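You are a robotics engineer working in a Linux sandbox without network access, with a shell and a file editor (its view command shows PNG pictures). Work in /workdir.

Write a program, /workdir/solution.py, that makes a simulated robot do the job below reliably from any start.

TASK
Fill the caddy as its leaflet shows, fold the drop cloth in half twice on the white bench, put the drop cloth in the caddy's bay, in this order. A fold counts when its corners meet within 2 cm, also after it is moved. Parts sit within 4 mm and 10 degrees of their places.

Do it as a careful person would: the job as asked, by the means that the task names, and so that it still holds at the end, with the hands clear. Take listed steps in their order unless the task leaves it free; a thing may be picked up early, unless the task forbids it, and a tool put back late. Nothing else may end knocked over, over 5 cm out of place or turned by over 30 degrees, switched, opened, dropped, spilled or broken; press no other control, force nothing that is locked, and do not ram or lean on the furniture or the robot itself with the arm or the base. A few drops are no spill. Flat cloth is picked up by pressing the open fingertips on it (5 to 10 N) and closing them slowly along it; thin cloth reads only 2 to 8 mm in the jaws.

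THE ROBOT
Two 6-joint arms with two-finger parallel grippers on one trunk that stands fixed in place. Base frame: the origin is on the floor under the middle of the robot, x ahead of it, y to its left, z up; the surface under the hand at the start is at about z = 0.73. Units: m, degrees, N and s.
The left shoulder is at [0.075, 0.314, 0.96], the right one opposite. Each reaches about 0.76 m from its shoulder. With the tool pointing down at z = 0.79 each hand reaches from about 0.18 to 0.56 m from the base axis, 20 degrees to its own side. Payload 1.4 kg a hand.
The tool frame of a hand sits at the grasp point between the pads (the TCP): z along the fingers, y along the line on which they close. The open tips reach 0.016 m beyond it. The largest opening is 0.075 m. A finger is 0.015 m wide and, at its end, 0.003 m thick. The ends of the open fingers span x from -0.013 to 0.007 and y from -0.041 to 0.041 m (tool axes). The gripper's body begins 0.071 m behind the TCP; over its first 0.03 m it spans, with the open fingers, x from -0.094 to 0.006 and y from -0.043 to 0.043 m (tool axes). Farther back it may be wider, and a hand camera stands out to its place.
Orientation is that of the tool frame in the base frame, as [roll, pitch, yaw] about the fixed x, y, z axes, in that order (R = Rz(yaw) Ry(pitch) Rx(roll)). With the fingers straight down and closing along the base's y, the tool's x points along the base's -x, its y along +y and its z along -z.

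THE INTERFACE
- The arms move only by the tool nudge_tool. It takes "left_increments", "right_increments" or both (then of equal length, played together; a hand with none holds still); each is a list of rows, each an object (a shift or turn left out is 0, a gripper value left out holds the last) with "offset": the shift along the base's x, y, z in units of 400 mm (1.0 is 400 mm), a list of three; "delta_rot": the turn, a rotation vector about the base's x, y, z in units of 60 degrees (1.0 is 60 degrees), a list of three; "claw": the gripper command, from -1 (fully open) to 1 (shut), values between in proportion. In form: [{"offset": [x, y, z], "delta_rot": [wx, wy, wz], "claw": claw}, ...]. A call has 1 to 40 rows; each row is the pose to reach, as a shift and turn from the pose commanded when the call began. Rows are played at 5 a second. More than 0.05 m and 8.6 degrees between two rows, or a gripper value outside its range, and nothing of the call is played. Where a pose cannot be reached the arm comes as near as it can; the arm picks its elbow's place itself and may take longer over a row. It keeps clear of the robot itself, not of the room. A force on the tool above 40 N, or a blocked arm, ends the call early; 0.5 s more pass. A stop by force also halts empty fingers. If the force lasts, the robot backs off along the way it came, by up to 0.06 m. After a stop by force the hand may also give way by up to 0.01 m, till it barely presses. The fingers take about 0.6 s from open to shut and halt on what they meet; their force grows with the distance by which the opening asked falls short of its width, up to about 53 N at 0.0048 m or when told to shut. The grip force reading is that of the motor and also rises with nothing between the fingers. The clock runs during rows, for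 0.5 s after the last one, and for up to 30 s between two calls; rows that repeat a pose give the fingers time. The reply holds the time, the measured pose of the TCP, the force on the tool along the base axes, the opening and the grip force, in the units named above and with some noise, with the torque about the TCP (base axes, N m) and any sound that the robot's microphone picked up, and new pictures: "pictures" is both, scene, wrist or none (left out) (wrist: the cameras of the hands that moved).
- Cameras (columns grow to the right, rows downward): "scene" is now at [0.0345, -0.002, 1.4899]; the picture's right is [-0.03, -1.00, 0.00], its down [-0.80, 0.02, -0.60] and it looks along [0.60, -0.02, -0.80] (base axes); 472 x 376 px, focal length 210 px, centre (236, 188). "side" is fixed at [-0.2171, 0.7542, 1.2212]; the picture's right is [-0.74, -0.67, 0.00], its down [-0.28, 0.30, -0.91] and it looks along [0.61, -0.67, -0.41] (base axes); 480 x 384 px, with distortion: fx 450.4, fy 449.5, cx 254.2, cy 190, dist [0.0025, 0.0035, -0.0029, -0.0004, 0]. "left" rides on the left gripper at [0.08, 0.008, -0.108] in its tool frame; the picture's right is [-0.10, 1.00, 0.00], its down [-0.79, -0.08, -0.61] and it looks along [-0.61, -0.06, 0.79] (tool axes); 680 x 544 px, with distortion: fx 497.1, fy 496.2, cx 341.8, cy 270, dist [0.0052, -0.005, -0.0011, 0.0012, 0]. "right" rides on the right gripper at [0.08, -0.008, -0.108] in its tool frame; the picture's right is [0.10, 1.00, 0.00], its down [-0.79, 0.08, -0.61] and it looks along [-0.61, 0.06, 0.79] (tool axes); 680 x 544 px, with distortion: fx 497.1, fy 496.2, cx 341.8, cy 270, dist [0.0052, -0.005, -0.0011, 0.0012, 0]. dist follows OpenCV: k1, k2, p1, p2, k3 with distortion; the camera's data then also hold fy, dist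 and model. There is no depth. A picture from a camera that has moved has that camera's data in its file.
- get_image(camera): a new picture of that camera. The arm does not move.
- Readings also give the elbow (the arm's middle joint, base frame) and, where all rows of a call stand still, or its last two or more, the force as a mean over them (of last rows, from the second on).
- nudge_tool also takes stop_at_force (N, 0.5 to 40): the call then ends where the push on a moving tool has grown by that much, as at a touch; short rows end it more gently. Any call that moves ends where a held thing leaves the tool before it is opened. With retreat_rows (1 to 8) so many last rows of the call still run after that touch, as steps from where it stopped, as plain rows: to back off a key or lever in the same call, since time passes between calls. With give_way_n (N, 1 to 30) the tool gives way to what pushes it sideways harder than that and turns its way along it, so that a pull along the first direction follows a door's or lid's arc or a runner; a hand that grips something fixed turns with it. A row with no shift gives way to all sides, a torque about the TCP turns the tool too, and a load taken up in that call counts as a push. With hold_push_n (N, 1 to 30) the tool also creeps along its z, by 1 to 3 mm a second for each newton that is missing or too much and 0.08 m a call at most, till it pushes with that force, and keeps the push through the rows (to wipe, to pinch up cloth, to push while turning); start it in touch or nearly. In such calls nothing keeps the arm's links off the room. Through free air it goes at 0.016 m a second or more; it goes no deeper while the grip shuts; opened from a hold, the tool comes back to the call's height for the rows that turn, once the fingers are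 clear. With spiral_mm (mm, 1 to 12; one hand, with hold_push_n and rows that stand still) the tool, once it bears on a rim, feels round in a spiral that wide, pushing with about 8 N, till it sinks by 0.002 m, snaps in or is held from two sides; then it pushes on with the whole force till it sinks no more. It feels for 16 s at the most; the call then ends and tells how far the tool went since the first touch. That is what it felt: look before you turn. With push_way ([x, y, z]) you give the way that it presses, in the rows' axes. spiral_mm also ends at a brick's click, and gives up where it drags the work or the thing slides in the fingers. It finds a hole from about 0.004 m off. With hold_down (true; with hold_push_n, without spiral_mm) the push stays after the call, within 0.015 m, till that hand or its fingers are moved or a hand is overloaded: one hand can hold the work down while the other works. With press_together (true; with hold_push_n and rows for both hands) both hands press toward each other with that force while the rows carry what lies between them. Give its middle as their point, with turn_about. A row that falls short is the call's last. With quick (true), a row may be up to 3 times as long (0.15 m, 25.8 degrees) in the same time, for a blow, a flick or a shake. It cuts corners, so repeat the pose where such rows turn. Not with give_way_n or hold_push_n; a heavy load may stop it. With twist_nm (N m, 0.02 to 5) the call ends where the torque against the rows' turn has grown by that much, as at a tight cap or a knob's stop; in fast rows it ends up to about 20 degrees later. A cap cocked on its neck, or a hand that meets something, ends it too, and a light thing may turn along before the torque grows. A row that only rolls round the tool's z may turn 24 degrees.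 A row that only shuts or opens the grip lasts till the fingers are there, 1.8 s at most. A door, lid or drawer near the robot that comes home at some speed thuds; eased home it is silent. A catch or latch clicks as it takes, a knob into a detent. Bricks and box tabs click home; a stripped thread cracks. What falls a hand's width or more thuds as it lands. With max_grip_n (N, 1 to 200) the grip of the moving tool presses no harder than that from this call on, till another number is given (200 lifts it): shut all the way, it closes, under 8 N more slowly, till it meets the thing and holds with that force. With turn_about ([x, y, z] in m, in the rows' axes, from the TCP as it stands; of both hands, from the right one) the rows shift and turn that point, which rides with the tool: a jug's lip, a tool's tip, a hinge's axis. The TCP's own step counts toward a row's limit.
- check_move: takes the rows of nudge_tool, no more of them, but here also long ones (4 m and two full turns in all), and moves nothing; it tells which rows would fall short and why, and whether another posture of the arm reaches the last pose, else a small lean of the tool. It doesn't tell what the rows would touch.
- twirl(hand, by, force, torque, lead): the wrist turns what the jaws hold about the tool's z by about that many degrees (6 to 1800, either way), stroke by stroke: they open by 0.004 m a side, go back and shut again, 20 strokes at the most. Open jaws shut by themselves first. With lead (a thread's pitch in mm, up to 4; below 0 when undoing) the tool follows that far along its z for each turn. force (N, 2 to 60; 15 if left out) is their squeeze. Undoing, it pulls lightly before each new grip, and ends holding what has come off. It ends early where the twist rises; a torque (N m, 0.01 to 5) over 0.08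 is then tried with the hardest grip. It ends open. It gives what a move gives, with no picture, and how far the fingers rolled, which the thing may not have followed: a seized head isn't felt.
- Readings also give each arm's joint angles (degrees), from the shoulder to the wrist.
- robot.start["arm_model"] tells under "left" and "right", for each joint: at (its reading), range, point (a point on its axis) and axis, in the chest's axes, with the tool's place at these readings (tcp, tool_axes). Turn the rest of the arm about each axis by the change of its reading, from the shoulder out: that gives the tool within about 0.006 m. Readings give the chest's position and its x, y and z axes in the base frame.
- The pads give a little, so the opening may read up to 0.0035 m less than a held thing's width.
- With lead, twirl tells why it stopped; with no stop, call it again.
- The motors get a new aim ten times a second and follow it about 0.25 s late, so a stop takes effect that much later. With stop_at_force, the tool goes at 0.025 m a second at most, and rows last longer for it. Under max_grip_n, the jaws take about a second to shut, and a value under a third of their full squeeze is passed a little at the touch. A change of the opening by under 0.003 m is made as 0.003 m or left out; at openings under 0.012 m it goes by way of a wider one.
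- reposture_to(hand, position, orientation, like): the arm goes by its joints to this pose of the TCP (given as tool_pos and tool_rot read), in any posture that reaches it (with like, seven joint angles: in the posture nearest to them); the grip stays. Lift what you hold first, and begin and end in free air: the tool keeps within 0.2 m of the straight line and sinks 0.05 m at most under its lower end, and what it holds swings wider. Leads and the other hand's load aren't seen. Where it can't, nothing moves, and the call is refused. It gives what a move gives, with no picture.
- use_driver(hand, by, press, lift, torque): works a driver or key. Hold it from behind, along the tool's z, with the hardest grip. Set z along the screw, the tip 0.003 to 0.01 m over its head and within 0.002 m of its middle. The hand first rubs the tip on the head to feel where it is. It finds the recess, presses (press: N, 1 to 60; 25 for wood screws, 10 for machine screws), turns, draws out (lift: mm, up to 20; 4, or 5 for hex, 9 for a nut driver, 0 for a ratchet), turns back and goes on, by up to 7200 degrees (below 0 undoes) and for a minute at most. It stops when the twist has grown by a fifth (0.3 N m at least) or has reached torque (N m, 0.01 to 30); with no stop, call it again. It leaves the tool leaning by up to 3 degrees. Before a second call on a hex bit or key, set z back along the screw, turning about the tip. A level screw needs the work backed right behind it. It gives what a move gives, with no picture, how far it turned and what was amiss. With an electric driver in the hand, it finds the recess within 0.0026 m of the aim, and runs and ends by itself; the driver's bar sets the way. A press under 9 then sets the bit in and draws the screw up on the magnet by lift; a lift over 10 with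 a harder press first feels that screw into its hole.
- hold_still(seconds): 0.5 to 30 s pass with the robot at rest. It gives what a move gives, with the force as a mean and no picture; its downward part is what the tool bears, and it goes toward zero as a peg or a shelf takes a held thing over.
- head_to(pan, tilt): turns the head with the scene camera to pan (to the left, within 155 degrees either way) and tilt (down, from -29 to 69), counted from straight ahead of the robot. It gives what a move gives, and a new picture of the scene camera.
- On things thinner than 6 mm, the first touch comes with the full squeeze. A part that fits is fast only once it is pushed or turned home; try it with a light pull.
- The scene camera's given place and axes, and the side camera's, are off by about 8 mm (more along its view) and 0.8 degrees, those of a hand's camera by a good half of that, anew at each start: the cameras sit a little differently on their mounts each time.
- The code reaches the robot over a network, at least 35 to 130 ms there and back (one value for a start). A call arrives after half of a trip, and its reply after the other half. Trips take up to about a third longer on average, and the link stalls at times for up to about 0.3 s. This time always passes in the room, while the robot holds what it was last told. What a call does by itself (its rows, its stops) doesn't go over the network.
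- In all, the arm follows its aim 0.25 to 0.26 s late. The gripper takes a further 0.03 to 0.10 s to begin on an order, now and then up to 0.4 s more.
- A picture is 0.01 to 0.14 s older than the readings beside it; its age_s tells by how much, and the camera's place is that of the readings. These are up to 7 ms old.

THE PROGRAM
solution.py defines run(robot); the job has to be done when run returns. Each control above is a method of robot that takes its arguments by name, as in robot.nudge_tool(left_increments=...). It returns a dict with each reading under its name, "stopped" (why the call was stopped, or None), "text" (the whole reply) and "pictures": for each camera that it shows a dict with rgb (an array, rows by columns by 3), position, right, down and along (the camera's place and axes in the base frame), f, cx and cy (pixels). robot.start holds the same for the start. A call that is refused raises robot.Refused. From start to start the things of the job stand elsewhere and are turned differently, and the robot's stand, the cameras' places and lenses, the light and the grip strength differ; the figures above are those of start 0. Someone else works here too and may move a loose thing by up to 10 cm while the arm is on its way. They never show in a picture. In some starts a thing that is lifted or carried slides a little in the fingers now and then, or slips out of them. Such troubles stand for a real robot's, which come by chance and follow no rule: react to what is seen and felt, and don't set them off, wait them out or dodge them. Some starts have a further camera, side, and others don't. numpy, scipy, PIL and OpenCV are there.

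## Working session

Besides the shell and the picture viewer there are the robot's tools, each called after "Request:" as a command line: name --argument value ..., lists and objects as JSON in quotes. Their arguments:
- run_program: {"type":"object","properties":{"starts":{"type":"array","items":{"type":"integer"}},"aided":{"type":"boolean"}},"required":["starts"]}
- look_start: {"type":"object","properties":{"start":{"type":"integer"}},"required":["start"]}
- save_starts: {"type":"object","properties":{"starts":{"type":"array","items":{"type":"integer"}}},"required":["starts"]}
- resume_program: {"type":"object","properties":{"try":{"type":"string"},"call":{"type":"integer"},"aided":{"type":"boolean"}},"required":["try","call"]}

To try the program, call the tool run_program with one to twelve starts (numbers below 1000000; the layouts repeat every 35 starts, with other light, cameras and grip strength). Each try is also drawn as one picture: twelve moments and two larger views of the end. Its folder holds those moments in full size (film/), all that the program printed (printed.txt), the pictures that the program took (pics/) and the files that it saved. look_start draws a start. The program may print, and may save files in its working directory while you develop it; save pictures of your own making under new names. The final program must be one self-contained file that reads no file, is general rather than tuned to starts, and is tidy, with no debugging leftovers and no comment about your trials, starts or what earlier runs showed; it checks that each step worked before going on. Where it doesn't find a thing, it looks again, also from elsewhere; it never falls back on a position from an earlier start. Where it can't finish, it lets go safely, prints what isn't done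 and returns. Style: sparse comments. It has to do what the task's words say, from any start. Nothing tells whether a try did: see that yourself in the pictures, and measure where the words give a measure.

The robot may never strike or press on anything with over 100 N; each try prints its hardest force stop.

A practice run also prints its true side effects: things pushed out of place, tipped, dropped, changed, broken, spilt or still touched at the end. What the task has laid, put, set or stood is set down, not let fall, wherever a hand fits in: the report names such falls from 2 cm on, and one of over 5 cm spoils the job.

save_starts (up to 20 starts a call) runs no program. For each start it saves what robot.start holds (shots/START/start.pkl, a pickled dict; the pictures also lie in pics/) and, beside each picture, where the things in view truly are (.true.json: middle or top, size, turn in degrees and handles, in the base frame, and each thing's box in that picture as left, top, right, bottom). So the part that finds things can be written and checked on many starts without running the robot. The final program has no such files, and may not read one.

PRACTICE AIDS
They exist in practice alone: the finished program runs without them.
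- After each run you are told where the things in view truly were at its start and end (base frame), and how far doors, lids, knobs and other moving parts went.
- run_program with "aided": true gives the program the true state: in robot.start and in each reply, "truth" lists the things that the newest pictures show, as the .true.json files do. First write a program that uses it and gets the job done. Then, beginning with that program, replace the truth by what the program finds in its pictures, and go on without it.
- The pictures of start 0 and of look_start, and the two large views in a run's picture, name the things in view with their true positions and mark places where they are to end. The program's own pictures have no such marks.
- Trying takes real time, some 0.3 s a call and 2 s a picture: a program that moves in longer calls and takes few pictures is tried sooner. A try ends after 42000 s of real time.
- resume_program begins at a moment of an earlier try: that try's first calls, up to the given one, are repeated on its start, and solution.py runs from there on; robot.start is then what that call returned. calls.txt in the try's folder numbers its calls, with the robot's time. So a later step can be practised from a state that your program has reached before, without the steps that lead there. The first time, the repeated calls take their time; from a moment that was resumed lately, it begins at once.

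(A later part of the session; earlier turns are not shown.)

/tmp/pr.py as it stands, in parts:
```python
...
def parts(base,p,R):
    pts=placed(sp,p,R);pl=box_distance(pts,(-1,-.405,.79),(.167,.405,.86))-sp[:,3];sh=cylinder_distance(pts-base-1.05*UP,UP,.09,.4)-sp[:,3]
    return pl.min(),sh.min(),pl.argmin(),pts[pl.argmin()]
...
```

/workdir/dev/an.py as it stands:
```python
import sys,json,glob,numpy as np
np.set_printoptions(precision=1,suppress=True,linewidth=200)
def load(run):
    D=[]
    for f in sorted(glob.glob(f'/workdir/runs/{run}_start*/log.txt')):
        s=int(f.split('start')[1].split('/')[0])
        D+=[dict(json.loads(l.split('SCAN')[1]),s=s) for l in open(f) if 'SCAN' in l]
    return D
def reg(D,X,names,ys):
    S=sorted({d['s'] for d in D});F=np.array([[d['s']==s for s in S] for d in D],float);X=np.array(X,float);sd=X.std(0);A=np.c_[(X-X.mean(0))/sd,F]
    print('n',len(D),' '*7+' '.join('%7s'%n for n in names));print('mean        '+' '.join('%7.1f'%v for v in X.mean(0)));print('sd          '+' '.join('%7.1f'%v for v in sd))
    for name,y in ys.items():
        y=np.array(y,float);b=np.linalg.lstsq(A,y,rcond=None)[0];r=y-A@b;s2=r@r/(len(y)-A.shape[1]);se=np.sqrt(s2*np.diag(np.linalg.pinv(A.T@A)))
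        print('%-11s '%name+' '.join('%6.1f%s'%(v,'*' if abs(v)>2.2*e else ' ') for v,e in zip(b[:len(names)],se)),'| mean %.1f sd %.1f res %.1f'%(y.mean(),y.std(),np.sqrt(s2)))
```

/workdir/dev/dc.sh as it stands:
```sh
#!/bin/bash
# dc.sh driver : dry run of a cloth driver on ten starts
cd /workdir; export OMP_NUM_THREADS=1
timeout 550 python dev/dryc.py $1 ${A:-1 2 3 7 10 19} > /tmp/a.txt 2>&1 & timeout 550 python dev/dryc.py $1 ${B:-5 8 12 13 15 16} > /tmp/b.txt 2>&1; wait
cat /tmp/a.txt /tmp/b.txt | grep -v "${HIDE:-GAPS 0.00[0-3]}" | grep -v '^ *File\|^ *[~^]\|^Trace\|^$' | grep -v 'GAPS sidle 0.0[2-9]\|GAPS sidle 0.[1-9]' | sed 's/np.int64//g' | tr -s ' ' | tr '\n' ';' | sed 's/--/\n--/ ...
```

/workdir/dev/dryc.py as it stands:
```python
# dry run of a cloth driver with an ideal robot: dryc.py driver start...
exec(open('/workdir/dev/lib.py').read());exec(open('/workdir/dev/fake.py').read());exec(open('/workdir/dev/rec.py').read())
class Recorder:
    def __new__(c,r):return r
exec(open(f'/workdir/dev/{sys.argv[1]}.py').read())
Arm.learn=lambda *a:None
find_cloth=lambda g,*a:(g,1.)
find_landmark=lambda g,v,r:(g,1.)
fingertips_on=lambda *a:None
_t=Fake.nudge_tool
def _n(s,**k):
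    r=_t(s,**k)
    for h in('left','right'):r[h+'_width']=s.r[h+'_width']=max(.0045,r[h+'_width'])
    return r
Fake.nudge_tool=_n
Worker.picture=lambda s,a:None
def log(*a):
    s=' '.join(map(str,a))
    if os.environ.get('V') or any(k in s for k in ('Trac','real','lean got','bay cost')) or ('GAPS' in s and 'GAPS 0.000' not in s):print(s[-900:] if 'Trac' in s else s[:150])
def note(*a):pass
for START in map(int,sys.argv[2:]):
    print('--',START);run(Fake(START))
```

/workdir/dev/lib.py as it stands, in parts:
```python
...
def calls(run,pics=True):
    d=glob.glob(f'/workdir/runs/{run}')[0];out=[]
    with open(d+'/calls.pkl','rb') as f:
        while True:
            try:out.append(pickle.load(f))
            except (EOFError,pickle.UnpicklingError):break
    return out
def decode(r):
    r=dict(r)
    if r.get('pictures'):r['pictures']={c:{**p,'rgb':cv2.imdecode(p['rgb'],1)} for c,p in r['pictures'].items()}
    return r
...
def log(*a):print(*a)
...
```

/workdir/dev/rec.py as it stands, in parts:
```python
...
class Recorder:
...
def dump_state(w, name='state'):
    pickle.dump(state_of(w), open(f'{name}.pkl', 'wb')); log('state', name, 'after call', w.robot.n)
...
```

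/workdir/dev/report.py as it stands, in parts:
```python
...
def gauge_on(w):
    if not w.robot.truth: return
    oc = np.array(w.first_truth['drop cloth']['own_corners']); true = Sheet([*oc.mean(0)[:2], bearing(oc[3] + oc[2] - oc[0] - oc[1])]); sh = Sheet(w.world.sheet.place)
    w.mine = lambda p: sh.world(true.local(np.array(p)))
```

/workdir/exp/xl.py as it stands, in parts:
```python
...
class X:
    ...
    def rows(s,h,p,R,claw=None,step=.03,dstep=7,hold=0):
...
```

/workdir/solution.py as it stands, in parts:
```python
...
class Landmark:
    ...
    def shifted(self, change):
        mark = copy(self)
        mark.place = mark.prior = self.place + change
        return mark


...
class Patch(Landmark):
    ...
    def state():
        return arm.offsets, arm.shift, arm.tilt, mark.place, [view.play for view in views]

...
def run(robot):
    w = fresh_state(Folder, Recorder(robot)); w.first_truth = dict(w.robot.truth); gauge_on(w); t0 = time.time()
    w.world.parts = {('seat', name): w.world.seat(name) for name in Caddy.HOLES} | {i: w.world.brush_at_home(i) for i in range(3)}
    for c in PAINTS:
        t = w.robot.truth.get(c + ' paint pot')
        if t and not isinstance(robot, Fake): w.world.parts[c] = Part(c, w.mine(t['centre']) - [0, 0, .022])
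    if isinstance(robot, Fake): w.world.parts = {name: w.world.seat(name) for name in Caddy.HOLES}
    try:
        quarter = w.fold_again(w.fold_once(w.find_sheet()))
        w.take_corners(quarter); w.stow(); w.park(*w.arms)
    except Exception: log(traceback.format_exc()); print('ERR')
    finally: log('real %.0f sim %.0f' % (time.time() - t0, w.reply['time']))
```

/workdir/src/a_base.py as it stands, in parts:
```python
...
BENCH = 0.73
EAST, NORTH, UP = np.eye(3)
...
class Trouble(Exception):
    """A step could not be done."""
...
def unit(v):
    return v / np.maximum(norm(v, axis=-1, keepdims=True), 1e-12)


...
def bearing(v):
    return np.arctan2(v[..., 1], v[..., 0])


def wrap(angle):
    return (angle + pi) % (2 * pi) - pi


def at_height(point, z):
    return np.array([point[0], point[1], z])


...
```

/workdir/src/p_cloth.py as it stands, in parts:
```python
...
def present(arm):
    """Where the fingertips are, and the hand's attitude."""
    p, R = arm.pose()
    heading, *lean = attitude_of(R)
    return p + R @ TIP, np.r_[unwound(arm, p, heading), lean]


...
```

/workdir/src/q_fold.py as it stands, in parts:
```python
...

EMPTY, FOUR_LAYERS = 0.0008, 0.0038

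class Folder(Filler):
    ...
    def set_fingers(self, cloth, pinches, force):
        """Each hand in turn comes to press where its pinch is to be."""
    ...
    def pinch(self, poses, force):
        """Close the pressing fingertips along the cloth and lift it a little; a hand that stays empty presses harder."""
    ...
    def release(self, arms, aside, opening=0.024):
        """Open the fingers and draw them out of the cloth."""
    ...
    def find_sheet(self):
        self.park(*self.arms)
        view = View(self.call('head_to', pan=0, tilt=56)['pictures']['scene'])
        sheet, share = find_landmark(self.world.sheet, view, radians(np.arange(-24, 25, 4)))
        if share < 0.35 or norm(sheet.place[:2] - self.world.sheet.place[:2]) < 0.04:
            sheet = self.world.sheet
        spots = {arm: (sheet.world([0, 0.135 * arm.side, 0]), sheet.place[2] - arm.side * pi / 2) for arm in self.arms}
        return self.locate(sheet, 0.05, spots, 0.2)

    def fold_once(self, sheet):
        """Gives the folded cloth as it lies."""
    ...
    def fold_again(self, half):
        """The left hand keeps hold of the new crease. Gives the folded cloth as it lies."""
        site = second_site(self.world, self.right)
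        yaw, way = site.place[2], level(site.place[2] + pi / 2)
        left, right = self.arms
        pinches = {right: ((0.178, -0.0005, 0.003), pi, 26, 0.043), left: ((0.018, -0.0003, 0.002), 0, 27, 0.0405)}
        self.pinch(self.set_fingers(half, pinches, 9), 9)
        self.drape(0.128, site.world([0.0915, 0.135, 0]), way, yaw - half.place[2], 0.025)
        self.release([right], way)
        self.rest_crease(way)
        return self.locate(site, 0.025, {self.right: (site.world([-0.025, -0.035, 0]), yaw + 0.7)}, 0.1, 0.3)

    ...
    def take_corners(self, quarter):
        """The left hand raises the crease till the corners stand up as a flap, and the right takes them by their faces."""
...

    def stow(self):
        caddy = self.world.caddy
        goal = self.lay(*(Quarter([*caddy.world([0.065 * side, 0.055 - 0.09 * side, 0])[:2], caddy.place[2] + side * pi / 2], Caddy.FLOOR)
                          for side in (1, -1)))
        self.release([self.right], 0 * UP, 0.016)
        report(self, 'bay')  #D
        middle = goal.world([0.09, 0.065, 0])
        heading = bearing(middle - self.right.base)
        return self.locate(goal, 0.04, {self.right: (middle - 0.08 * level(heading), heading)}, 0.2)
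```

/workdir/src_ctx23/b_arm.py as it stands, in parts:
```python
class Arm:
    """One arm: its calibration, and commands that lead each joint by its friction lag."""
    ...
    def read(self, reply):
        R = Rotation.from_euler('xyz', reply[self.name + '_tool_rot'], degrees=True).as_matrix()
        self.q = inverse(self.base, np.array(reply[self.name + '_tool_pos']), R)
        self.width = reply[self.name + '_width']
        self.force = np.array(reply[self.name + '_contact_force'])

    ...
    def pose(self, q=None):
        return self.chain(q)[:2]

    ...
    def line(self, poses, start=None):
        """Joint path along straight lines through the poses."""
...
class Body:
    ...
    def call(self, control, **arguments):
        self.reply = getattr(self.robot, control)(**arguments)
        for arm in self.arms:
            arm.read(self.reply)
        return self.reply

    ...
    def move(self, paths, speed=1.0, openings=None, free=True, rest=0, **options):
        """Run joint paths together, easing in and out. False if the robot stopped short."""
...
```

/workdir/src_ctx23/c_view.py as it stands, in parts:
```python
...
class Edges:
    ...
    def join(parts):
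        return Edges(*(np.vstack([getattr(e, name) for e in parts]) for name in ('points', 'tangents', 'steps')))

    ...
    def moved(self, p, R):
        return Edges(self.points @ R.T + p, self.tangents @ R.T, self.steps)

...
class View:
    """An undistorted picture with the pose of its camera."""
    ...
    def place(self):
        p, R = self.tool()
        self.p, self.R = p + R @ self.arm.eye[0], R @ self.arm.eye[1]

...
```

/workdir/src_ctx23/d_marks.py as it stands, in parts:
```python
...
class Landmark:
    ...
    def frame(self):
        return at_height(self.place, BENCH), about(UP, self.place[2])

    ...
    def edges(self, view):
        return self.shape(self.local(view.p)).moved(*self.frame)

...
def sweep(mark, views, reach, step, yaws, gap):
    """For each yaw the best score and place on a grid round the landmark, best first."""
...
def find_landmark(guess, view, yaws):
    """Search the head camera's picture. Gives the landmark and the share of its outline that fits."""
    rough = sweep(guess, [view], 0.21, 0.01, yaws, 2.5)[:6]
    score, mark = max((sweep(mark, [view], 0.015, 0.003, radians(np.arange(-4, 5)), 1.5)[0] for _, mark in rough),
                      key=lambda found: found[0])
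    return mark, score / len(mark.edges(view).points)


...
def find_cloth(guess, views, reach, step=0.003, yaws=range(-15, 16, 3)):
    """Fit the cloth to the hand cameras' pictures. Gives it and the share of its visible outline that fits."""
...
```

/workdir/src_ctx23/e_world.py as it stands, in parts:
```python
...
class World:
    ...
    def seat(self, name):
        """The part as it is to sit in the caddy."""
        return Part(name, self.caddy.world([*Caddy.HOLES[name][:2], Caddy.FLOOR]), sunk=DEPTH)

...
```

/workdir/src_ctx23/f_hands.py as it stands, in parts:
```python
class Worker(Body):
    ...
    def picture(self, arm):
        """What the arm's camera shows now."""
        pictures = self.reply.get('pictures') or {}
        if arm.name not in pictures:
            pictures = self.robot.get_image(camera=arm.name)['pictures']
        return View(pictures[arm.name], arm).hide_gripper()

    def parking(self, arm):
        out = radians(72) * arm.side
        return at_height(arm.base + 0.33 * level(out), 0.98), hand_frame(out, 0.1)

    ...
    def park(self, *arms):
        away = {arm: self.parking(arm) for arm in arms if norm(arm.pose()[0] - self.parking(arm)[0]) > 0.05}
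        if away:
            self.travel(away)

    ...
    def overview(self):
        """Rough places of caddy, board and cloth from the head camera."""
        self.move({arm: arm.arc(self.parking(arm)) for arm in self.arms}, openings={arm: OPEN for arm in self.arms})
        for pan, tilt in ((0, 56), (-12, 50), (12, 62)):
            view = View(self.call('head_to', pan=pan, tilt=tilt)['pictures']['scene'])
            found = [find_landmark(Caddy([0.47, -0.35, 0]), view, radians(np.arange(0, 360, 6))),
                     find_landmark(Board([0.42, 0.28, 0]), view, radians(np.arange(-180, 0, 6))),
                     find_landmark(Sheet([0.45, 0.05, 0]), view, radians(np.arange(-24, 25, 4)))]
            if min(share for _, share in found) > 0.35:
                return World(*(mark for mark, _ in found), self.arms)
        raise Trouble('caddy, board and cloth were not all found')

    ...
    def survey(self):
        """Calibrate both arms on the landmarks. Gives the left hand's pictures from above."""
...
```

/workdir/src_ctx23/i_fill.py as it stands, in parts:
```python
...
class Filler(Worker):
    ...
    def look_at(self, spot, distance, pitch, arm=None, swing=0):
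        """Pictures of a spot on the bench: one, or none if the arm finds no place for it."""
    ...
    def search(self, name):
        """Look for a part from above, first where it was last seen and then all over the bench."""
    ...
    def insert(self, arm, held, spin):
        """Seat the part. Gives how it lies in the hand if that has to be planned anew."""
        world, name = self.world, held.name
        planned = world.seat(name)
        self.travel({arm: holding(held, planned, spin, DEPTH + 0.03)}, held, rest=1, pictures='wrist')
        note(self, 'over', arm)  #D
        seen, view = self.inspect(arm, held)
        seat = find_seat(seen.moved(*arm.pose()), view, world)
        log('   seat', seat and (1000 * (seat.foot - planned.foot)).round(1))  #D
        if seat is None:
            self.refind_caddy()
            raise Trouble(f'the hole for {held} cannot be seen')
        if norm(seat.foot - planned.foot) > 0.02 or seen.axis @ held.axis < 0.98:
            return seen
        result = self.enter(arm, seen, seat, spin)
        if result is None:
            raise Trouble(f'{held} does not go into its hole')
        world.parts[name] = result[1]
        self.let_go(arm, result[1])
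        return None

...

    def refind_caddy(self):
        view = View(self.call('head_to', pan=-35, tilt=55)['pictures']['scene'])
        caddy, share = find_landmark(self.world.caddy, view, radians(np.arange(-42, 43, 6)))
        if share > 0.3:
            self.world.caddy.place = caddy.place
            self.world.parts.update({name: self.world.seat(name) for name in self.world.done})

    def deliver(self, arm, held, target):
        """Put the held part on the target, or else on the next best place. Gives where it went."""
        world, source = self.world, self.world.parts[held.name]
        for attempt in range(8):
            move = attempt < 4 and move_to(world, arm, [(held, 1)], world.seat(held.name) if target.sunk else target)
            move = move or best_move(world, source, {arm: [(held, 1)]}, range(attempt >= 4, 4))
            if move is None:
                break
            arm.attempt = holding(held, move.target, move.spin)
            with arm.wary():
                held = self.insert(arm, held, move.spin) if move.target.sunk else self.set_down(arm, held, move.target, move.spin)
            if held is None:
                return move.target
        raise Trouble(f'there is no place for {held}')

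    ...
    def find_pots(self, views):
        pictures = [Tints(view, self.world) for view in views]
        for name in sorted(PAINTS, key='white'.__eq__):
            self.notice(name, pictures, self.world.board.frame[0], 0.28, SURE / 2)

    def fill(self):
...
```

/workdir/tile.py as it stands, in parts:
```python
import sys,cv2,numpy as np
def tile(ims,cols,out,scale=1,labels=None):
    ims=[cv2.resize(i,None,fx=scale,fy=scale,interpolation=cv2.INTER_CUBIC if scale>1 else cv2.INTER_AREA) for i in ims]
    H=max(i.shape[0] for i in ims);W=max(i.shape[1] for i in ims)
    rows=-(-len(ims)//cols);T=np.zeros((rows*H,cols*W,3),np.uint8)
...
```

```bash
cd /workdir && sed -n 30,60p dev/lib.py && cat > /tmp/t.py <<'E'
exec(open('/workdir/dev/lib.py').read())
import re
exec(open('/workdir/dev/an.py').read())
D=load('034');rows=[]
for r in ('033','034'):
  for s in (1,2,3,5,7,8,12,13,15,16,19):
    L=open(f'/workdir/runs/{r}_start{s}/log.txt').read().split('\n')
    n=int([l for l in L if 'carried 12' in l][0].split()[1]); C=calls(f'{r}_start{s}')
    d=pickle.load(open(f'/workdir/states/s{s}.pkl','rb')); arms=[Arm.__new__(Arm) for _ in 'lr']
    for a,st in zip(arms,d['arms']): a.__dict__.update({'tilt': np.array([-.002 * st['side'], .015, 0]),**st})
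    moves=[i for i in range(n+1) if C[i][0]=='nudge_tool']
    out=[]
    for i in moves[-2:]:
        for a in arms:a.read(C[i][2])
        (pl, al), (pr, ar) = present(arms[0]), present(arms[1]); u = unit(at_height(pr - pl, 0)); v = np.cross(UP, u)
        out+=list(np.r_[1000 * norm(pl - pr), 1000 * (pl - pr)[2], np.degrees([wrap(al[0] - bearing(u)), al[1:] @ u[:2], -al[1:] @ v[:2], -ar[1:] @ u[:2], -ar[1:] @ v[:2]])])
    if r=='034': e=[d['e'] for d in D if d['s']==s and d['tag']=='one0'][0]
    else:
        c=np.array(eval(re.search(r'(\[\[.*\]\])',[l for l in L if 'located Half' in l][0]).group(1))); e=(c[3]-c[0]+c[2]-c[1])[1]/2
    print(r,'%2d e %5.1f'%(s,e),np.round(out).astype(int)); rows.append([e,*out])
R=np.array(rows);np.set_printoptions(precision=2);print('span tilt yawL leanL rollL leanR rollR');print(np.corrcoef(R.T)[0,1:]);print(R.mean(0));print(R.std(0))
E
OMP_NUM_THREADS=1 python /tmp/t.py
```

```text
    def _truth(s,r):
        t=r.get('truth') or []
        if isinstance(t,dict):t=t.get('things',[])
        if t:s.fresh=t
        for x in t:s.truth[x['name']]=x
    def __getattr__(s,name):
        if name.startswith('_'):raise AttributeError(name)
        def call(**k):
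            s.n+=1
            if s.n>=len(s.c) or s.c[s.n][0]!=name:raise EndOfLog(f'{s.n} wanted {name}')
            s._truth(s.c[s.n][2]);return decode(s.c[s.n][2])
        return call
def log(*a):print(*a)
def true_marks(s):
    T={t['name']:t for t in truth(s)};oc=np.array(T['drop cloth']['own_corners']);c=T['paint caddy'];b=T['brown project board']
    return Caddy([*c['centre'][:2],radians(c['yaw'])]),Board([*b['centre'][:2],radians(b['yaw'])]),Sheet([*oc.mean(0)[:2],bearing(oc[3]+oc[2]-oc[0]-oc[1])])
def gauge(world,s):
    "p,R taking true coordinates to the program's"
    A=np.array([m.frame[0] for m in true_marks(s)[:2]]);B=np.array([world.caddy.frame[0],world.board.frame[0]])
    R=about(UP,bearing(B[1]-B[0])-bearing(A[1]-A[0]));return B[1]-R@A[1],R
def surveyed(run):
    w=Worker(Replay(run));w.world=w.overview();views=w.survey();return w,views
def saved(s):
    "world, views, true parts of a stored survey"
    d=pickle.load(open(f'/workdir/v/sv{s}.pkl','rb'));views=[]
    for e in d['views']:
        v=View.__new__(View);v.__dict__.update(e);v.image=v.image.astype(np.float32);v.blurs={};v.name=v.arm;views.append(v)
    p,R=d['gauge'];T={}
    for t in d['truth']:
        if 'pot' in t['name']:T[t['name'].split()[0]]=(R@np.array(t['centre'])+p,t['tilt'],t['yaw'])
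    return World(*(k(p) for k,p in zip((Caddy,Board,Sheet),d['marks']))),views,T
033  1 e  -1.1 [268   2  10   6  -2  15   1 268   7   3  10 -12  14  35]
033  2 e  -2.8 [259  -7  13   6   0  16   1 263  10   4   9 -14  14  35]
033  3 e  -3.1 [263  -3  12   6  -3  15  -1 265  10   0   5 -15   9  27]
033  5 e  -2.0 [267  -4  15   2   4  16  -1 266   5   8   7  -4  11  28]
033  7 e  -0.9 [256   0   5  -6  -4  13  -3 259   6  -3  -6  -6  11  22]
033  8 e  -1.8 [264  -4  12   4   2  14  -2 267   6   4   9  -8  10  24]
033 12 e  -1.8 [264  -5   8   6  -1  16   0 265   6  -1   7  -8  13  33]
033 13 e  -1.8 [262  -2  18 -11   5  16  -3 263   6   5 -11  10  14  21]
033 15 e  -1.2 [263  -6   7   9  -1  15   0 266   5  -3   8  -9  13  31]
033 16 e  -3.9 [264  -8   8   6  -8  16   1 264   3 -10   4  -7  15  34]
033 19 e  -2.0 [264  -5  11   9  -1   9   0 264   9   0  10 -12   7  34]
034  1 e  -2.2 [265  -4   9   7  -1  15   1 265   7   0   9 -10  15  34]
034  2 e  -2.2 [262  -8  12   6   0  16   1 262  -2   3  10 -12  14  35]
034  3 e  -3.2 [263  -1  10   6  -2  14  -2 263   9   0   6 -15   9  26]
034  5 e  -0.1 [260  -4  14   2   3  15  -1 262   6   5   7  -3  12  27]
034  7 e   0.9 [264  -3   5  -6  -4  14  -4 265  13  -2  -7  -6  11  21]
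034  8 e  -2.2 [262  -7  12   5   2  15  -2 264   5   3  10  -7  11  24]
034 12 e  -2.0 [262  -7   7   6  -3  16   0 265   5  -1   7  -8  13  33]
034 13 e  -0.9 [265  -1  20 -11   6  15  -2 266   7   5 -11   9  13  21]
034 15 e  -1.8 [263  -5   7   9  -1  15   0 263   6  -3   9  -9  13  32]
034 16 e  -5.5 [259  -6  10   6  -7  16   0 257   2  -8   4  -7  15  35]
034 19 e  -0.8 [265  -5  11  10   0   9   0 266   9   0  10 -12   7  34]
span tilt yawL leanL rollL leanR rollR
[ 0.18  0.37 -0.   -0.39  0.43 -0.26 -0.43  0.44  0.39  0.44 -0.26  0.26 -0.27 -0.41]
[ -1.93 262.94  -4.28  10.67   3.49  -0.76  14.57  -0.64 264.02   6.31   0.44   4.74  -7.57  12.06  29.3 ]
[1.29 2.56 2.66 3.59 5.99 3.49 1.98 1.41 2.45 2.97 4.19 6.74 6.25 2.38 5.09]
```

```bash
cd /workdir && for t in 0.01 10; do sed -i "s/0.03, radians([0-9.]*))/0.03, radians($t))/" src/q_fold.py; V=1 HIDE='>> [0-9]* t\|GAPS\|closed\|real' dev/dc.sh x21 | sed 's/STATE 12.*//' | paste - - -; echo; done
```

```text
	-- 1; STATE 8 [246, -7, 7, 11, -5, 3, 17, -1]; 	-- 2; STATE 8 [248, -7, 9, 9, -5, 3, 17, -1]; 
-- 3; STATE 8 [244, -18, 25, -1, -16, 0, 15, -8]; 	-- 7; STATE 8 [248, -7, 10, 6, -4, 4, 15, -4]; 	-- 10; STATE 8 [247, -10, 27, -3, 1, 0, 15, 0]; 
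-- 19; STATE 8 [250, -6, 5, 12, -6, 0, 8, -6]; 	-- 5; STATE 8 [250, -9, 17, 3, 4, 2, 17, -3]; 	-- 8; STATE 8 [247, -10, 18, 3, 1, 0, 16, -1]; 
-- 12; STATE 8 [248, -8, 10, 9, -3, 2, 17, -1]; 	-- 13; STATE 8 [248, -9, 19, 0, 5, -1, 15, -2]; 	-- 15; STATE 8 [248, -7, 7, 10, -6, 3, 17, -4]; 
-- 16; STATE 8 [249, -8, 9, 2, -6, 3, 17, -1]; 		

	-- 1; STATE 8 [246, -2, 7, 8, -18, 3, 17, 9]; 	-- 2; STATE 8 [248, -4, 8, 6, -16, 3, 17, 9]; 
-- 3; STATE 8 [244, 4, 27, 1, -24, 1, 15, 1]; 	-- 7; STATE 8 [248, -4, 10, 4, -16, 4, 15, 6]; 	-- 10; STATE 8 [245, -13, 23, -4, 2, -2, 16, 5]; 
-- 19; STATE 8 [254, 9, 6, 8, -19, 1, 6, 5]; 	-- 5; STATE 8 [250, -5, 18, -5, -12, 3, 16, 7]; 	-- 8; STATE 8 [244, -14, 18, 1, -3, 1, 18, 5]; 
-- 12; STATE 8 [248, -4, 10, 6, -16, 2, 17, 9]; 	-- 13; STATE 8 [250, -5, 21, -6, -8, 0, 15, 6]; 	-- 15; STATE 8 [248, -3, 7, 7, -17, 3, 16, 6]; 
-- 16; STATE 8 [249, -5, 10, 1, -15, 3, 17, 9]; 		
```

```bash
cd /workdir && sed -i "s/0.03, radians([0-9.]*))/0.03, radians(11))/" src/q_fold.py; sed -n '30,92p' src/d_marks.py; sed -n '/^def sweep/,$p' src/d_marks.py
```

```text
    """Something of known shape that lies flat on the bench at x, y and yaw."""

    def __init__(self, place):
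        self.place = np.array(place, float)
        self.prior = self.place.copy()

    @property
    def frame(self):
        return at_height(self.place, BENCH), about(UP, self.place[2])

    def world(self, local):
        p, R = self.frame
        return np.asarray(local) @ R.T + p

    def local(self, points):
        p, R = self.frame
        return (points - p) @ R

    def edges(self, view):
        return self.shape(self.local(view.p)).moved(*self.frame)

    def shifted(self, change):
        mark = copy(self)
        mark.place = mark.prior = self.place + change
        return mark


class Caddy(Landmark):
    TOP, RIM, FLOOR = 0.024, 0.036, 0.006
    HOLES = {colour: (-0.075 + 0.052 * (i % 3), -0.107 - 0.052 * (i // 3), 0.024) for i, colour in enumerate(PAINTS)}
    HOLES.update({i: (0.083, -0.095 - 0.038 * i, 0.024) for i in range(3)})

    def holes(self):
        return Edges.join([Edges.circle(hole, 0.01935, 48, WOOD - PAINTS[name]) if name in PAINTS else
                           Edges.circle(hole, 0.007, 24, WOOD - SHADE) for name, hole in self.HOLES.items()])

    def rims(self, eye):
        """The upper edges of the block and of the bay's walls."""
        loops = [[(x, y, z) for x, y in ((-w, b), (-w, a), (w, a), (w, b), (-w, b))] for w, a, b, z in
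                 ((0.104, -0.188, -0.078, self.TOP), (0.105, -0.078, 0.188, self.RIM), (0.1, -0.073, 0.183, self.RIM))]
        loops[0] = loops[0][:5 if eye[1] < -0.078 else 4]
        return Edges.join([Edges.line(a, b, int(norm(np.subtract(a, b)) / 0.006), 0) for loop in loops for a, b in zip(loop, loop[1:])])

    def shape(self, eye):
        parts = [Edges.circle(hole, 0.01935, 20, WOOD - PAINTS[name]) if name in PAINTS else
                 Edges.circle(hole, 0.007, 8, WOOD - SHADE) for name, hole in self.HOLES.items()]
        block = box_outline(eye, (-0.104, -0.188, 0), (0.104, -0.078, self.TOP), WHITE - 0.85 * WOOD)
        bay = box_outline(eye, (-0.105, -0.078, 0), (0.105, 0.188, self.RIM), WHITE - 0.85 * WOOD)
        return Edges.join(parts + block[:2] + block[3:] + bay[1:])


class Board(Landmark):
    TOP, BLOCKS = 0.012, (-0.052, 0, 0.052)

    def shape(self, eye):
        parts = box_outline(eye, (-0.075, -0.145, 0), (0.075, 0.145, self.TOP), WHITE - BROWN, 0.01)
        for x in self.BLOCKS:
            parts += box_outline(eye, (x - 0.015, 0.0905, 0.03), (x + 0.015, 0.1205, 0.03), (-30, -28, -20), 0.009)
        return Edges.join(parts)


class Sheet(Landmark):
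    """The cloth while it lies open."""
def sweep(mark, views, reach, step, yaws, gap):
    """For each yaw the best score and place on a grid round the landmark, best first."""
    shifts, places = grid(reach, step), []
    for yaw in yaws:
        trial = mark.shifted([0, 0, yaw])
        score = sum(view.support(trial.edges(view), shifts, gap) for view in views)
        places.append((score.max(), trial.shifted(shifts[score.argmax()])))
    return sorted(places, key=lambda found: -found[0])


def find_landmark(guess, view, yaws):
    """Search the head camera's picture. Gives the landmark and the share of its outline that fits."""
    rough = sweep(guess, [view], 0.21, 0.01, yaws, 2.5)[:6]
    score, mark = max((sweep(mark, [view], 0.015, 0.003, radians(np.arange(-4, 5)), 1.5)[0] for _, mark in rough),
                      key=lambda found: found[0])
    return mark, score / len(mark.edges(view).points)


def adjust(sightings, arms, landmarks, scale):
    """Fit the arms' calibrations and the landmarks' places to all matched edges together."""
    views = list({id(s[0]): s[0] for s in sightings}.values())
    blocks = [(arm, name, spread) for arm in arms for name, spread in
              (('offsets', radians([3] * 6)), ('shift', [0.012] * 3), ('tilt', [0.004, 0.004, 0.0001]))]
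    blocks += [(mark, 'place', [0.015, 0.015, 0.03]) for mark in landmarks]
    blocks += [(view, 'play', radians([0.15] * 6)) for view in views]
    spread = np.concatenate([block[2] for block in blocks])
    ends = np.cumsum([len(block[2]) for block in blocks])
    at = {(id(owner), name): slice(end - len(size), end) for (owner, name, size), end in zip(blocks, ends)}
    for _ in range(3):
        residuals, jacobians = [], []
        for view, mark, local, pixels, normal in sightings:
            points = mark.world(local)
            residual, gradient = view.misfit(points, pixels, normal)
            _, _, origins, axes = view.arm.chain(view.q + view.play)
            by_joint = np.stack([-np.cross(points - o, gradient) @ a for o, a in zip(origins, axes)], 1)
            J = np.zeros((len(points), len(spread)))
            J[:, at[id(view.arm), 'offsets']] = J[:, at[id(view), 'play']] = by_joint
            J[:, at[id(view.arm), 'shift']] = -gradient
            J[:, at[id(view.arm), 'tilt']] = -np.cross(points - origins[1], gradient)
            J[:, at[id(mark), 'place']] = twist_jacobian(points, gradient, mark.frame[0])[:, [3, 4, 2]]
            residuals.append(residual)
            jacobians.append(J)
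        state = np.concatenate([getattr(owner, name) - (owner.prior if name == 'place' else 0) for owner, name, _ in blocks])
        step = robust_step(np.concatenate(residuals), np.vstack(jacobians), scale, state, spread)
        for owner, name, _ in blocks:
            setattr(owner, name, getattr(owner, name) + step[at[id(owner), name]])
        for view in views:
            view.place()


def lock_on(view, marks, reach):
    """Turn the camera to where the landmarks are in its picture. Gives the number of fitting samples."""
    view.place()
    edges, p, R = Edges.join([mark.edges(view) for mark in marks]), view.p, view.R
    shifts, results = grid(reach, 5)[:, :2], []
    for roll in (0, -0.05, 0.05) if reach > 40 else (0,):
        view.p, view.R = p, R @ about(UP, roll)
        uv, normal = view.normals(edges)
        shift = shifts[view.contrast(uv + shifts[:, None], normal, edges.steps, 6).sum(1).argmax()] / view.focal
        view.R = view.R @ turn([shift[1], -shift[0], 0])
        results.append((*fit_camera(view, edges, (12, 8, 5, 3, 2), 0.015, 0.006), view.p, view.R))
    fitting, visible, view.p, view.R = max(results, key=lambda result: result[0])
    return fitting if fitting > max(0.45 * visible, 30) else 0


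def calibrate_arm(arm, views, mark):
    """Lock on from several seed pictures; keep the calibration that explains the most. Gives that number."""
    def restore(offsets, shift, tilt, place, plays):
        arm.offsets, arm.shift, arm.tilt, mark.place = offsets, shift, tilt, place
        for view, view.play in zip(views, plays):
            view.place()

    def state():
        return arm.offsets, arm.shift, arm.tilt, mark.place, [view.play for view in views]

    blank, results = state(), [(0, state())]
    strength = {view: lock_on(view, [mark], 90) for view in views}
    order = sorted(views, key=lambda view: -strength[view])
    for seed in order[:4]:
        restore(*blank)
        sightings = []
        for view in [seed] + [view for view in order if view is not seed]:
            if lock_on(view, [mark], 35 if sightings else 90):
                sightings += sight(view, [mark])
                adjust(sightings, [arm], [mark], 1.0)
                restore(*state())
        for reach in (5, 3) if sightings else ():
            adjust([s for view in views for s in sight(view, [mark], reach)] or sightings, [arm], [mark], reach / 4)
        results.append((sum(len(s[2]) for view in views for s in sight(view, [mark], 1.5)), state()))
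    count, best = max(results, key=lambda result: result[0])
    restore(*best)
    return count


def sight(view, marks, reach=2):
    sightings = []
    for mark in marks:
        edges = mark.edges(view)
        pixels, normal, found, _ = view.match(edges, reach)
        found &= norm(edges.points - view.p, axis=1) < 0.6
        if found.sum() > 10:
            sightings.append((view, mark, mark.local(edges.points[found]), pixels[found], normal[found]))
    return sightings


def find_cloth(guess, views, reach, step=0.003, yaws=range(-15, 16, 3)):
    """Fit the cloth to the hand cameras' pictures. Gives it and the share of its visible outline that fits."""
    mark = sweep(guess, views, reach, step, radians(yaws), 4)[0][1]
    for within in (8, 6, 4, 4):
        residuals, jacobians = [np.zeros(0)], [np.zeros((0, 3))]
        for view, _, local, pixels, normal in (s for view in views for s in sight(view, [mark], within)):
            residual, gradient = view.misfit(mark.world(local), pixels, normal)
            residuals.append(residual)
            jacobians.append(twist_jacobian(mark.world(local), gradient, mark.frame[0])[:, [3, 4, 2]])
        residuals = np.concatenate(residuals)
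        mark = mark.shifted(robust_step(residuals, np.vstack(jacobians), within / 3, np.zeros(3), np.array([0.01, 0.01, 0.05])))
    visible = sum(view.sample(view.project(mark.edges(view).points)[None])[1].sum() for view in views)
    return mark, len(residuals) / max(visible, 40)


def fingertips_on(cloth, view, height):
    """Where on the cloth the fingertips press, at that height over the bench, as their camera shows it; or None."""
    p, R = view.tool()
    tip = p + R @ TIP
    patch, trials = Patch(cloth, view, tip), []
    for sag in about(R[:, 1], radians(np.arange(-4, 4.1, 0.5))):
        trial = copy(view)
        trial.p, trial.R = at_height(tip, BENCH + height + 0.0055 * abs(R[2, 0])) + sag @ (view.p - tip), sag @ view.R
        trials.append((*sweep(patch, [trial], 0.014, 0.002, radians([-1.5, 0, 1.5]), 3)[0], trial))
    score, patch, view = max(trials, key=lambda trial: trial[0])
    fitting, visible = fit_camera(view, patch.edges(view), (4, 3, 2), 0.008, 0.002)
    log('   GAPS tips score %.0f fitting %d of %d' % (score, fitting, visible))  #D
    eye, axes = view.arm.eye
    return patch.local(view.p + view.R @ axes.T @ (TIP - eye)) if fitting > max(0.25 * visible, 12) else None
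```

```bash
cd /workdir && python - <<'E'
import re
def sub(f,a,b,n=1):
    s=open(f).read(); assert s.count(a)>=1,(f,a); open(f,'w').write(s.replace(a,b))
sub('src/d_marks.py','''def adjust(sightings''','''def follow_landmark(mark, view, yaws):
    """The landmark at its new place if the head camera's picture shows that it has been moved."""
    found, share = find_landmark(mark, view, yaws)
    stayed = sweep(mark, [view], 0.024, 0.003, radians(np.arange(-4, 5)), 1.5)[0][0] / len(mark.edges(view).points)
    log('   follow', type(mark).__name__, (1000 * (found.place - mark.place)).round(), '%.2f %.2f' % (share, stayed))  #D
    return found if share > max(0.3, 1.3 * stayed) else mark


def adjust(sightings''')
sub('src/d_marks.py','''def find_cloth(guess, views, reach, step=0.003, yaws=range(-15, 16, 3)):
    """Fit the cloth to the hand cameras' pictures. Gives it and the share of its visible outline that fits."""
    mark = sweep(guess, views, reach, step, radians(yaws), 4)[0][1]''','''def fit_landmark(guess, views, reach):
    """Fit a landmark to the hand cameras' pictures. Gives it and the share of its visible outline that fits."""
    mark = sweep(guess, views, reach, 0.003, radians(np.arange(-15, 16, 3)), 4)[0][1]''')
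sub('src/q_fold.py','find_cloth(','fit_landmark(')
sub('dev/dryc.py','find_cloth=','follow_landmark=lambda g,*a:g\nfit_landmark=')
s=open('src/i_fill.py').read()
a=s.index('    def refind_caddy'); b=s.index('    def deliver')
s=s[:a]+'''    def refind_caddy(self, *views):
        """Where the caddy stands now: roughly by the head camera, and closely by these pictures of a hand."""
        world = self.world
        caddy = follow_landmark(world.caddy, self.look_round(-35, 55), radians(np.arange(-42, 43, 6)))
        fitted, share = fit_landmark(caddy, views, 0.03) if views else (caddy, 0)
        log('   caddy', (1000 * (fitted.place - world.caddy.place)).round(), '%.2f' % share)  #D
        world.caddy.place = (fitted if share > 0.45 else caddy).place
        world.parts.update({name: world.seat(name) for name in world.done})

'''+s[b:]
s=s.replace("            self.refind_caddy()\n","            self.refind_caddy(view)\n")
s+='''        self.refind_caddy(*(picture.view for picture in self.look_at(world.caddy.frame[0], 0.36, 10, self.right)))
'''
open('src/i_fill.py','w').write(s)
sub('src/f_hands.py','''    def parking(self, arm):''','''    def look_round(self, pan, tilt):
        return View(self.call('head_to', pan=pan, tilt=tilt)['pictures']['scene'])

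    def parking(self, arm):''')
sub('src/f_hands.py',"view = View(self.call('head_to', pan=pan, tilt=tilt)['pictures']['scene'])\n            found","view = self.look_round(pan, tilt)\n            found")
sub('src/q_fold.py','''        view = View(self.call('head_to', pan=0, tilt=56)['pictures']['scene'])
        sheet, share = find_landmark(self.world.sheet, view, radians(np.arange(-24, 25, 4)))
        if share < 0.35 or norm(sheet.place[:2] - self.world.sheet.place[:2]) < 0.04:
            sheet = self.world.sheet
''','''        sheet = follow_landmark(self.world.sheet, self.look_round(0, 56), radians(np.arange(-24, 25, 4)))
''')
sub('src/q_fold.py','''    def stow(self):
        caddy = self.world.caddy
''','''    def stow(self):
        self.refind_caddy()
        caddy = self.world.caddy
''')
sub('src/q_fold.py','''        self.pinch(self.set_fingers(half, pinches, 9), 9)
''','''        self.pinch(self.set_fingers(half, pinches, 9), 9)
        if left.width < TWO_LAYERS:
            raise Trouble('the fingers hold only the upper layer of the cloth')
''')
sub('src/q_fold.py','EMPTY, FOUR_LAYERS = 0.0008, 0.0038','EMPTY, TWO_LAYERS, FOUR_LAYERS = 0.0008, 0.0025, 0.0038')
open('src/r_job.py','w').write('''

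# ------------------------------------------------------------------ the job

class Helper(Folder):
    def get_bearings(self):
        for last in (False, False, True):
            try:
                self.world = self.overview()
                return self.find_pots(self.survey())
            except Trouble:
                if last:
                    raise

    def work(self, todo):
        """Do the job, striking each step off the list once it is seen to be done."""
        self.get_bearings()
        self.fill()
        todo.pop(0)
        half = self.fold_once(self.find_sheet())
        todo.pop(0)
        quarter = self.fold_again(half)
        todo.pop(0)
        self.take_corners(quarter)
        self.stow()
        todo.pop(0)

    def retire(self):
        """Lower whatever the hands still hold till it rests, let go, and take the hands away."""
        sinking = holding = [arm for arm in self.arms if arm.opening == 0]
        while sinking := {arm: arm.pose() for arm in sinking if present(arm)[0][2] > BENCH + 0.025}:
            with suppress(Trouble):
                self.move({arm: arm.line([(p - 0.018 * UP, R)]) for arm, (p, R) in sinking.items()}, 0.25, free=False)
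            sinking = [arm for arm, (p, _) in sinking.items() if p[2] - arm.pose()[0][2] > 0.005]
        for arm in holding:
            with suppress(Trouble):
                self.release([arm], 0 * UP, arm.width + 0.016)
        for arm in self.arms if self.world else ():
            with suppress(Trouble):
                self.park(arm)


def run(robot):
    helper = Helper(robot)
    todo = ['filling the caddy', 'the first fold', 'the second fold', "laying the cloth in the caddy's bay"]
    try:
        helper.work(todo)
    except (Trouble, robot.Refused) as trouble:
        print(f'Not done: {", ".join(todo)}; {trouble}.')
    with suppress(robot.Refused):
        helper.retire()
''')
E
grep -n "Dropped" src/*.py; cat dev/fake.py | head -40; cat dev/names.py; cat dev/dry3.py | head -30
```

```text
src/a_base.py:29:class Dropped(Exception):
src/i_fill.py:124:            raise Dropped
src/i_fill.py:298:        except Dropped:
# ideal robot for dry runs of a driver: exec after lib.py
class Fake:
    class Refused(Exception): pass
    def __init__(s, start):
        s.start = shot(start); s.r = {k: v for k, v in s.start.items()}; s.t = 0; s.n = 0
        s.pose = {h: (np.array(s.r[h + '_tool_pos']), Rotation.from_euler('xyz', s.r[h + '_tool_rot'], degrees=True).as_matrix()) for h in ('left', 'right')}
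        s.truth = {t['name']: t for t in truth(start)}; s.fresh = truth(start)
    def floor(s, h, p, R):
        a = getattr(s, 'arms', {}).get(h)
        if a is None: return 0
        p, R = a.pose(inverse(a.base, p, R)); return BENCH + .001 - (p + R @ [0, 0, .0145])[2]
    def nudge_tool(s, **k):
        for h in ('left', 'right'):
            rows = k.get(h + '_increments')
            if rows:
                p, R = s.pose[h]; r = rows[-1]; s.pose[h] = p, R = p + .4 * np.array(r['offset']), turn(np.array(r['delta_rot']) * pi / 3) @ R
                s.r[h + '_tool_pos'] = p + UP * max(0, s.floor(h, p, R)); s.r[h + '_tool_rot'] = Rotation.from_matrix(R).as_euler('xyz', degrees=True); s.r[h + '_width'] = max(.003, (1 - r['claw']) / 2 * OPEN); n = len(rows)
        s.t += n * .2 + .6; s.n += 1
        return {**s.r, 'time': s.t, 'stopped': None, 'text': ''}
    def __getattr__(s, name):
        if name.startswith('_'): raise AttributeError(name)
        return lambda **k: {**s.r, 'time': s.t, 'stopped': None, 'text': ''}
import runpy, dis, builtins, types, sys, os
os.chdir('/tmp')
g = runpy.run_path(sys.argv[1] if len(sys.argv) > 1 else '/workdir/solution.py'); seen = set(); bad = set()
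def walk(code):
    if code in seen: return
    seen.add(code)
    for i in dis.get_instructions(code):
        if i.opname == 'LOAD_GLOBAL' and i.argval not in g and not hasattr(builtins, i.argval): bad.add((code.co_name, i.argval))
    for c in code.co_consts:
        if isinstance(c, types.CodeType): walk(c)
def visit(o):
    o = getattr(o, '__wrapped__', getattr(o, 'fget', getattr(o, '__func__', o)))
    if isinstance(o, types.FunctionType) and o.__module__ == '<run_path>': walk(o.__code__)
    if isinstance(o, type) and o.__module__ == '<run_path>': [visit(v) for v in vars(o).values()]
for v in list(g.values()): visit(v)
print('UNDEFINED', bad) if bad else print('names ok')
# dry run of a fill driver with an ideal robot and blind vision: dry3.py driver start...
exec(open('/workdir/dev/lib.py').read());exec(open('/workdir/dev/fake.py').read());exec(open('/workdir/dev/rec.py').read());exec(open(f'/workdir/dev/{sys.argv[1]}.py').read())
Arm.learn=lambda *a:None
def log(*a):
    if os.environ.get('V') or str(a[0])[:4] in ('MOVE','TRY','Trac','real','NOPL','TROU'):print(*a)
def note(*a):pass
Fake.floor=lambda *a:0
def pic(self,arm):
    v=copy(V0);v.arm=arm;v.q=arm.q;v.play=np.zeros(6);v.width=arm.width;v.place();return v
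V0=saved(3)[1][0];Worker.picture=pic
def find_seat(h,v,W):return W.seat(h.name)
def find_held(held,p):return copy(held),1
Filler.notice=lambda *a:True
def recheck(self,part,pics):
    part=copy(part);part.score=.3;return part
Filler.recheck=recheck
Filler.glance=lambda self,arm:type('T',(),{'view':self.picture(arm)})
adv=Filler.advance;cur=[0]
def advance(self,n):
    cur[0]=n
    for a in self.arms:a.lag[:]=[0,1e-5]
    return adv(self,n)
Filler.advance=advance;g=Fake.nudge_tool
def nudge(self,**k):
    r=g(self,**k)
    for h in ('left','right'):
        if r[h+'_width']<.004:r[h+'_width']=.028 if cur[0] in PAINTS else .013
    return r
Fake.nudge_tool=nudge
for START in map(int,sys.argv[2:]):
```

```bash
cd /workdir && cat > mk.sh <<'E'
#!/bin/bash
# mk.sh driver... : src + dev harness + experiment driver(s) -> solution.py ;  mk.sh final : the tidy program
cd /workdir
if [ "$1" = final ]; then cat src/*.py | grep -v '#D$' > solution.py
else cat src/*.py dev/rec.py $(for d in "$@"; do echo dev/$d.py; done) > solution.py; fi
python -m py_compile solution.py && python dev/names.py
E
cat > dev/z1.py <<'E'


LIMIT = 1900
class Logged(Helper):
    def get_bearings(s):
        s.first_truth = dict(s.robot.truth); super().get_bearings(); dump_state(s); gauge_on(s)
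        for a in s.arms: log(a.name, 'tilt', a.tilt, 'shift', a.shift, 'offsets', np.degrees(a.offsets))
    def fill(s):
        try: super().fill()
        except Exception as e:
            if isinstance(e, TimeoutError): raise
            log(traceback.format_exc()); print('FILL', repr(e)); s.retire()
        log('FILLED real %.0f sim %.0f' % (time.time() - s.t0, s.reply['time']), len(s.world.done)); dump_state(s, 'filled')
def run(robot):
    w = Logged(Recorder(robot)); w.t0 = time.time(); todo = [1, 2, 3, 4]
    try: w.work(todo)
    except Exception as e: log(traceback.format_exc()); print(todo, repr(e))
    try: w.retire()
    except Exception: log(traceback.format_exc()); print('ERR retire')
    log('real %.0f sim %.0f' % (time.time() - w.t0, w.reply['time']))
E
./mk.sh final && wc solution.py && ./mk.sh report z1 && grep -n "open(" solution.py; tail -3 dev/dry3.py
cat > /tmp/t.py <<'E'
exec(open('/workdir/dev/lib.py').read())
# follow_landmark / fit_landmark on the pictures of a finished fill
for s in (5,13,15):
    C=calls(f'017_start{s}'); d=pickle.load(open(f'/workdir/runs/017_start{s}/state.pkl','rb')); marks=[k(p) for k,p in zip((Caddy,Board,Sheet),d['marks'])]
    v=View(decode(C[-1][2])['pictures']['scene']); print(C[-1][0],C[-1][1]); t=time.time()
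    follow_landmark(marks[0],v,radians(np.arange(-42,43,6))); follow_landmark(marks[0].shifted([.04,.02,0]),v,radians(np.arange(-42,43,6))); follow_landmark(marks[2],v,radians(np.arange(-24,25,4)));follow_landmark(marks[2].shifted([.04,.02,0]),v,radians(np.arange(-24,25,4))); print(time.time()-t)
E
OMP_NUM_THREADS=1 python /tmp/t.py
```

```text
names ok
  2344  15122 120672 solution.py
names ok
2394:    if _LOG is None: _LOG = open('log.txt', 'w') if START >= 0 else __import__('sys').stdout
2399:        s.f = open('calls.pkl', 'wb'); s._dump('start', {}, robot.start); s.truth = {}; s._truth(robot.start)
2419:    pickle.dump(state_of(w), open(f'{name}.pkl', 'wb')); log('state', name, 'after call', w.robot.n)
2421:    d = pickle.load(open(path, 'rb')); w = cls.__new__(cls); w.robot = robot; w.reply = robot.start; w.sightings = []
Fake.nudge_tool=nudge
for START in map(int,sys.argv[2:]):
    print('--',START);run(Fake(START))
head_to {'pan': -10, 'tilt': 55}
   follow Caddy [ 13. -10.   0.] 0.65 0.65
   follow Caddy [-27. -30.   0.] 0.65 0.48
   follow Sheet [ 10. -11. -35.] 0.73 0.72
   follow Sheet [-30. -31. -35.] 0.73 0.57
4.822464227676392
head_to {'pan': -10, 'tilt': 55}
   follow Caddy [ 3. 10.  0.] 0.76 0.75
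   follow Caddy [-37. -10.   0.] 0.76 0.46
   follow Sheet [  7.   6. -17.] 0.82 0.82
   follow Sheet [-33. -14. -17.] 0.82 0.27
4.396132469177246
head_to {'pan': -10, 'tilt': 55}
   follow Caddy [ 1. -7. 17.] 0.56 0.56
   follow Caddy [-39. -27.  17.] 0.56 0.39
   follow Sheet [0. 3. 0.] 0.79 0.79
   follow Sheet [-40. -17.   0.] 0.79 0.35
4.042783260345459
```

```bash
cd /workdir && sed -i 's/max(0.3, 1.3 \* stayed)/max(0.3, 1.2 * stayed)/' src/d_marks.py && A="3" B="10" dev/dc.sh x21 | cut -c1-400
./mk.sh report z1; df -h /workdir | tail -1
```

```text
-- 3; SITE 0.420 0.060 -70 cost 5.16; SITE 0.340 0.000 -15 cost 0.82; cost 0.77;real 8 sim 179;
-- 10; SITE 0.390 0.100 -70 cost 5.05; SITE 0.340 -0.030 -15 cost 0.94; cost 0.79;real 10 sim 180;
names ok
/dev/vda        252G   16G   66G  19% /
```

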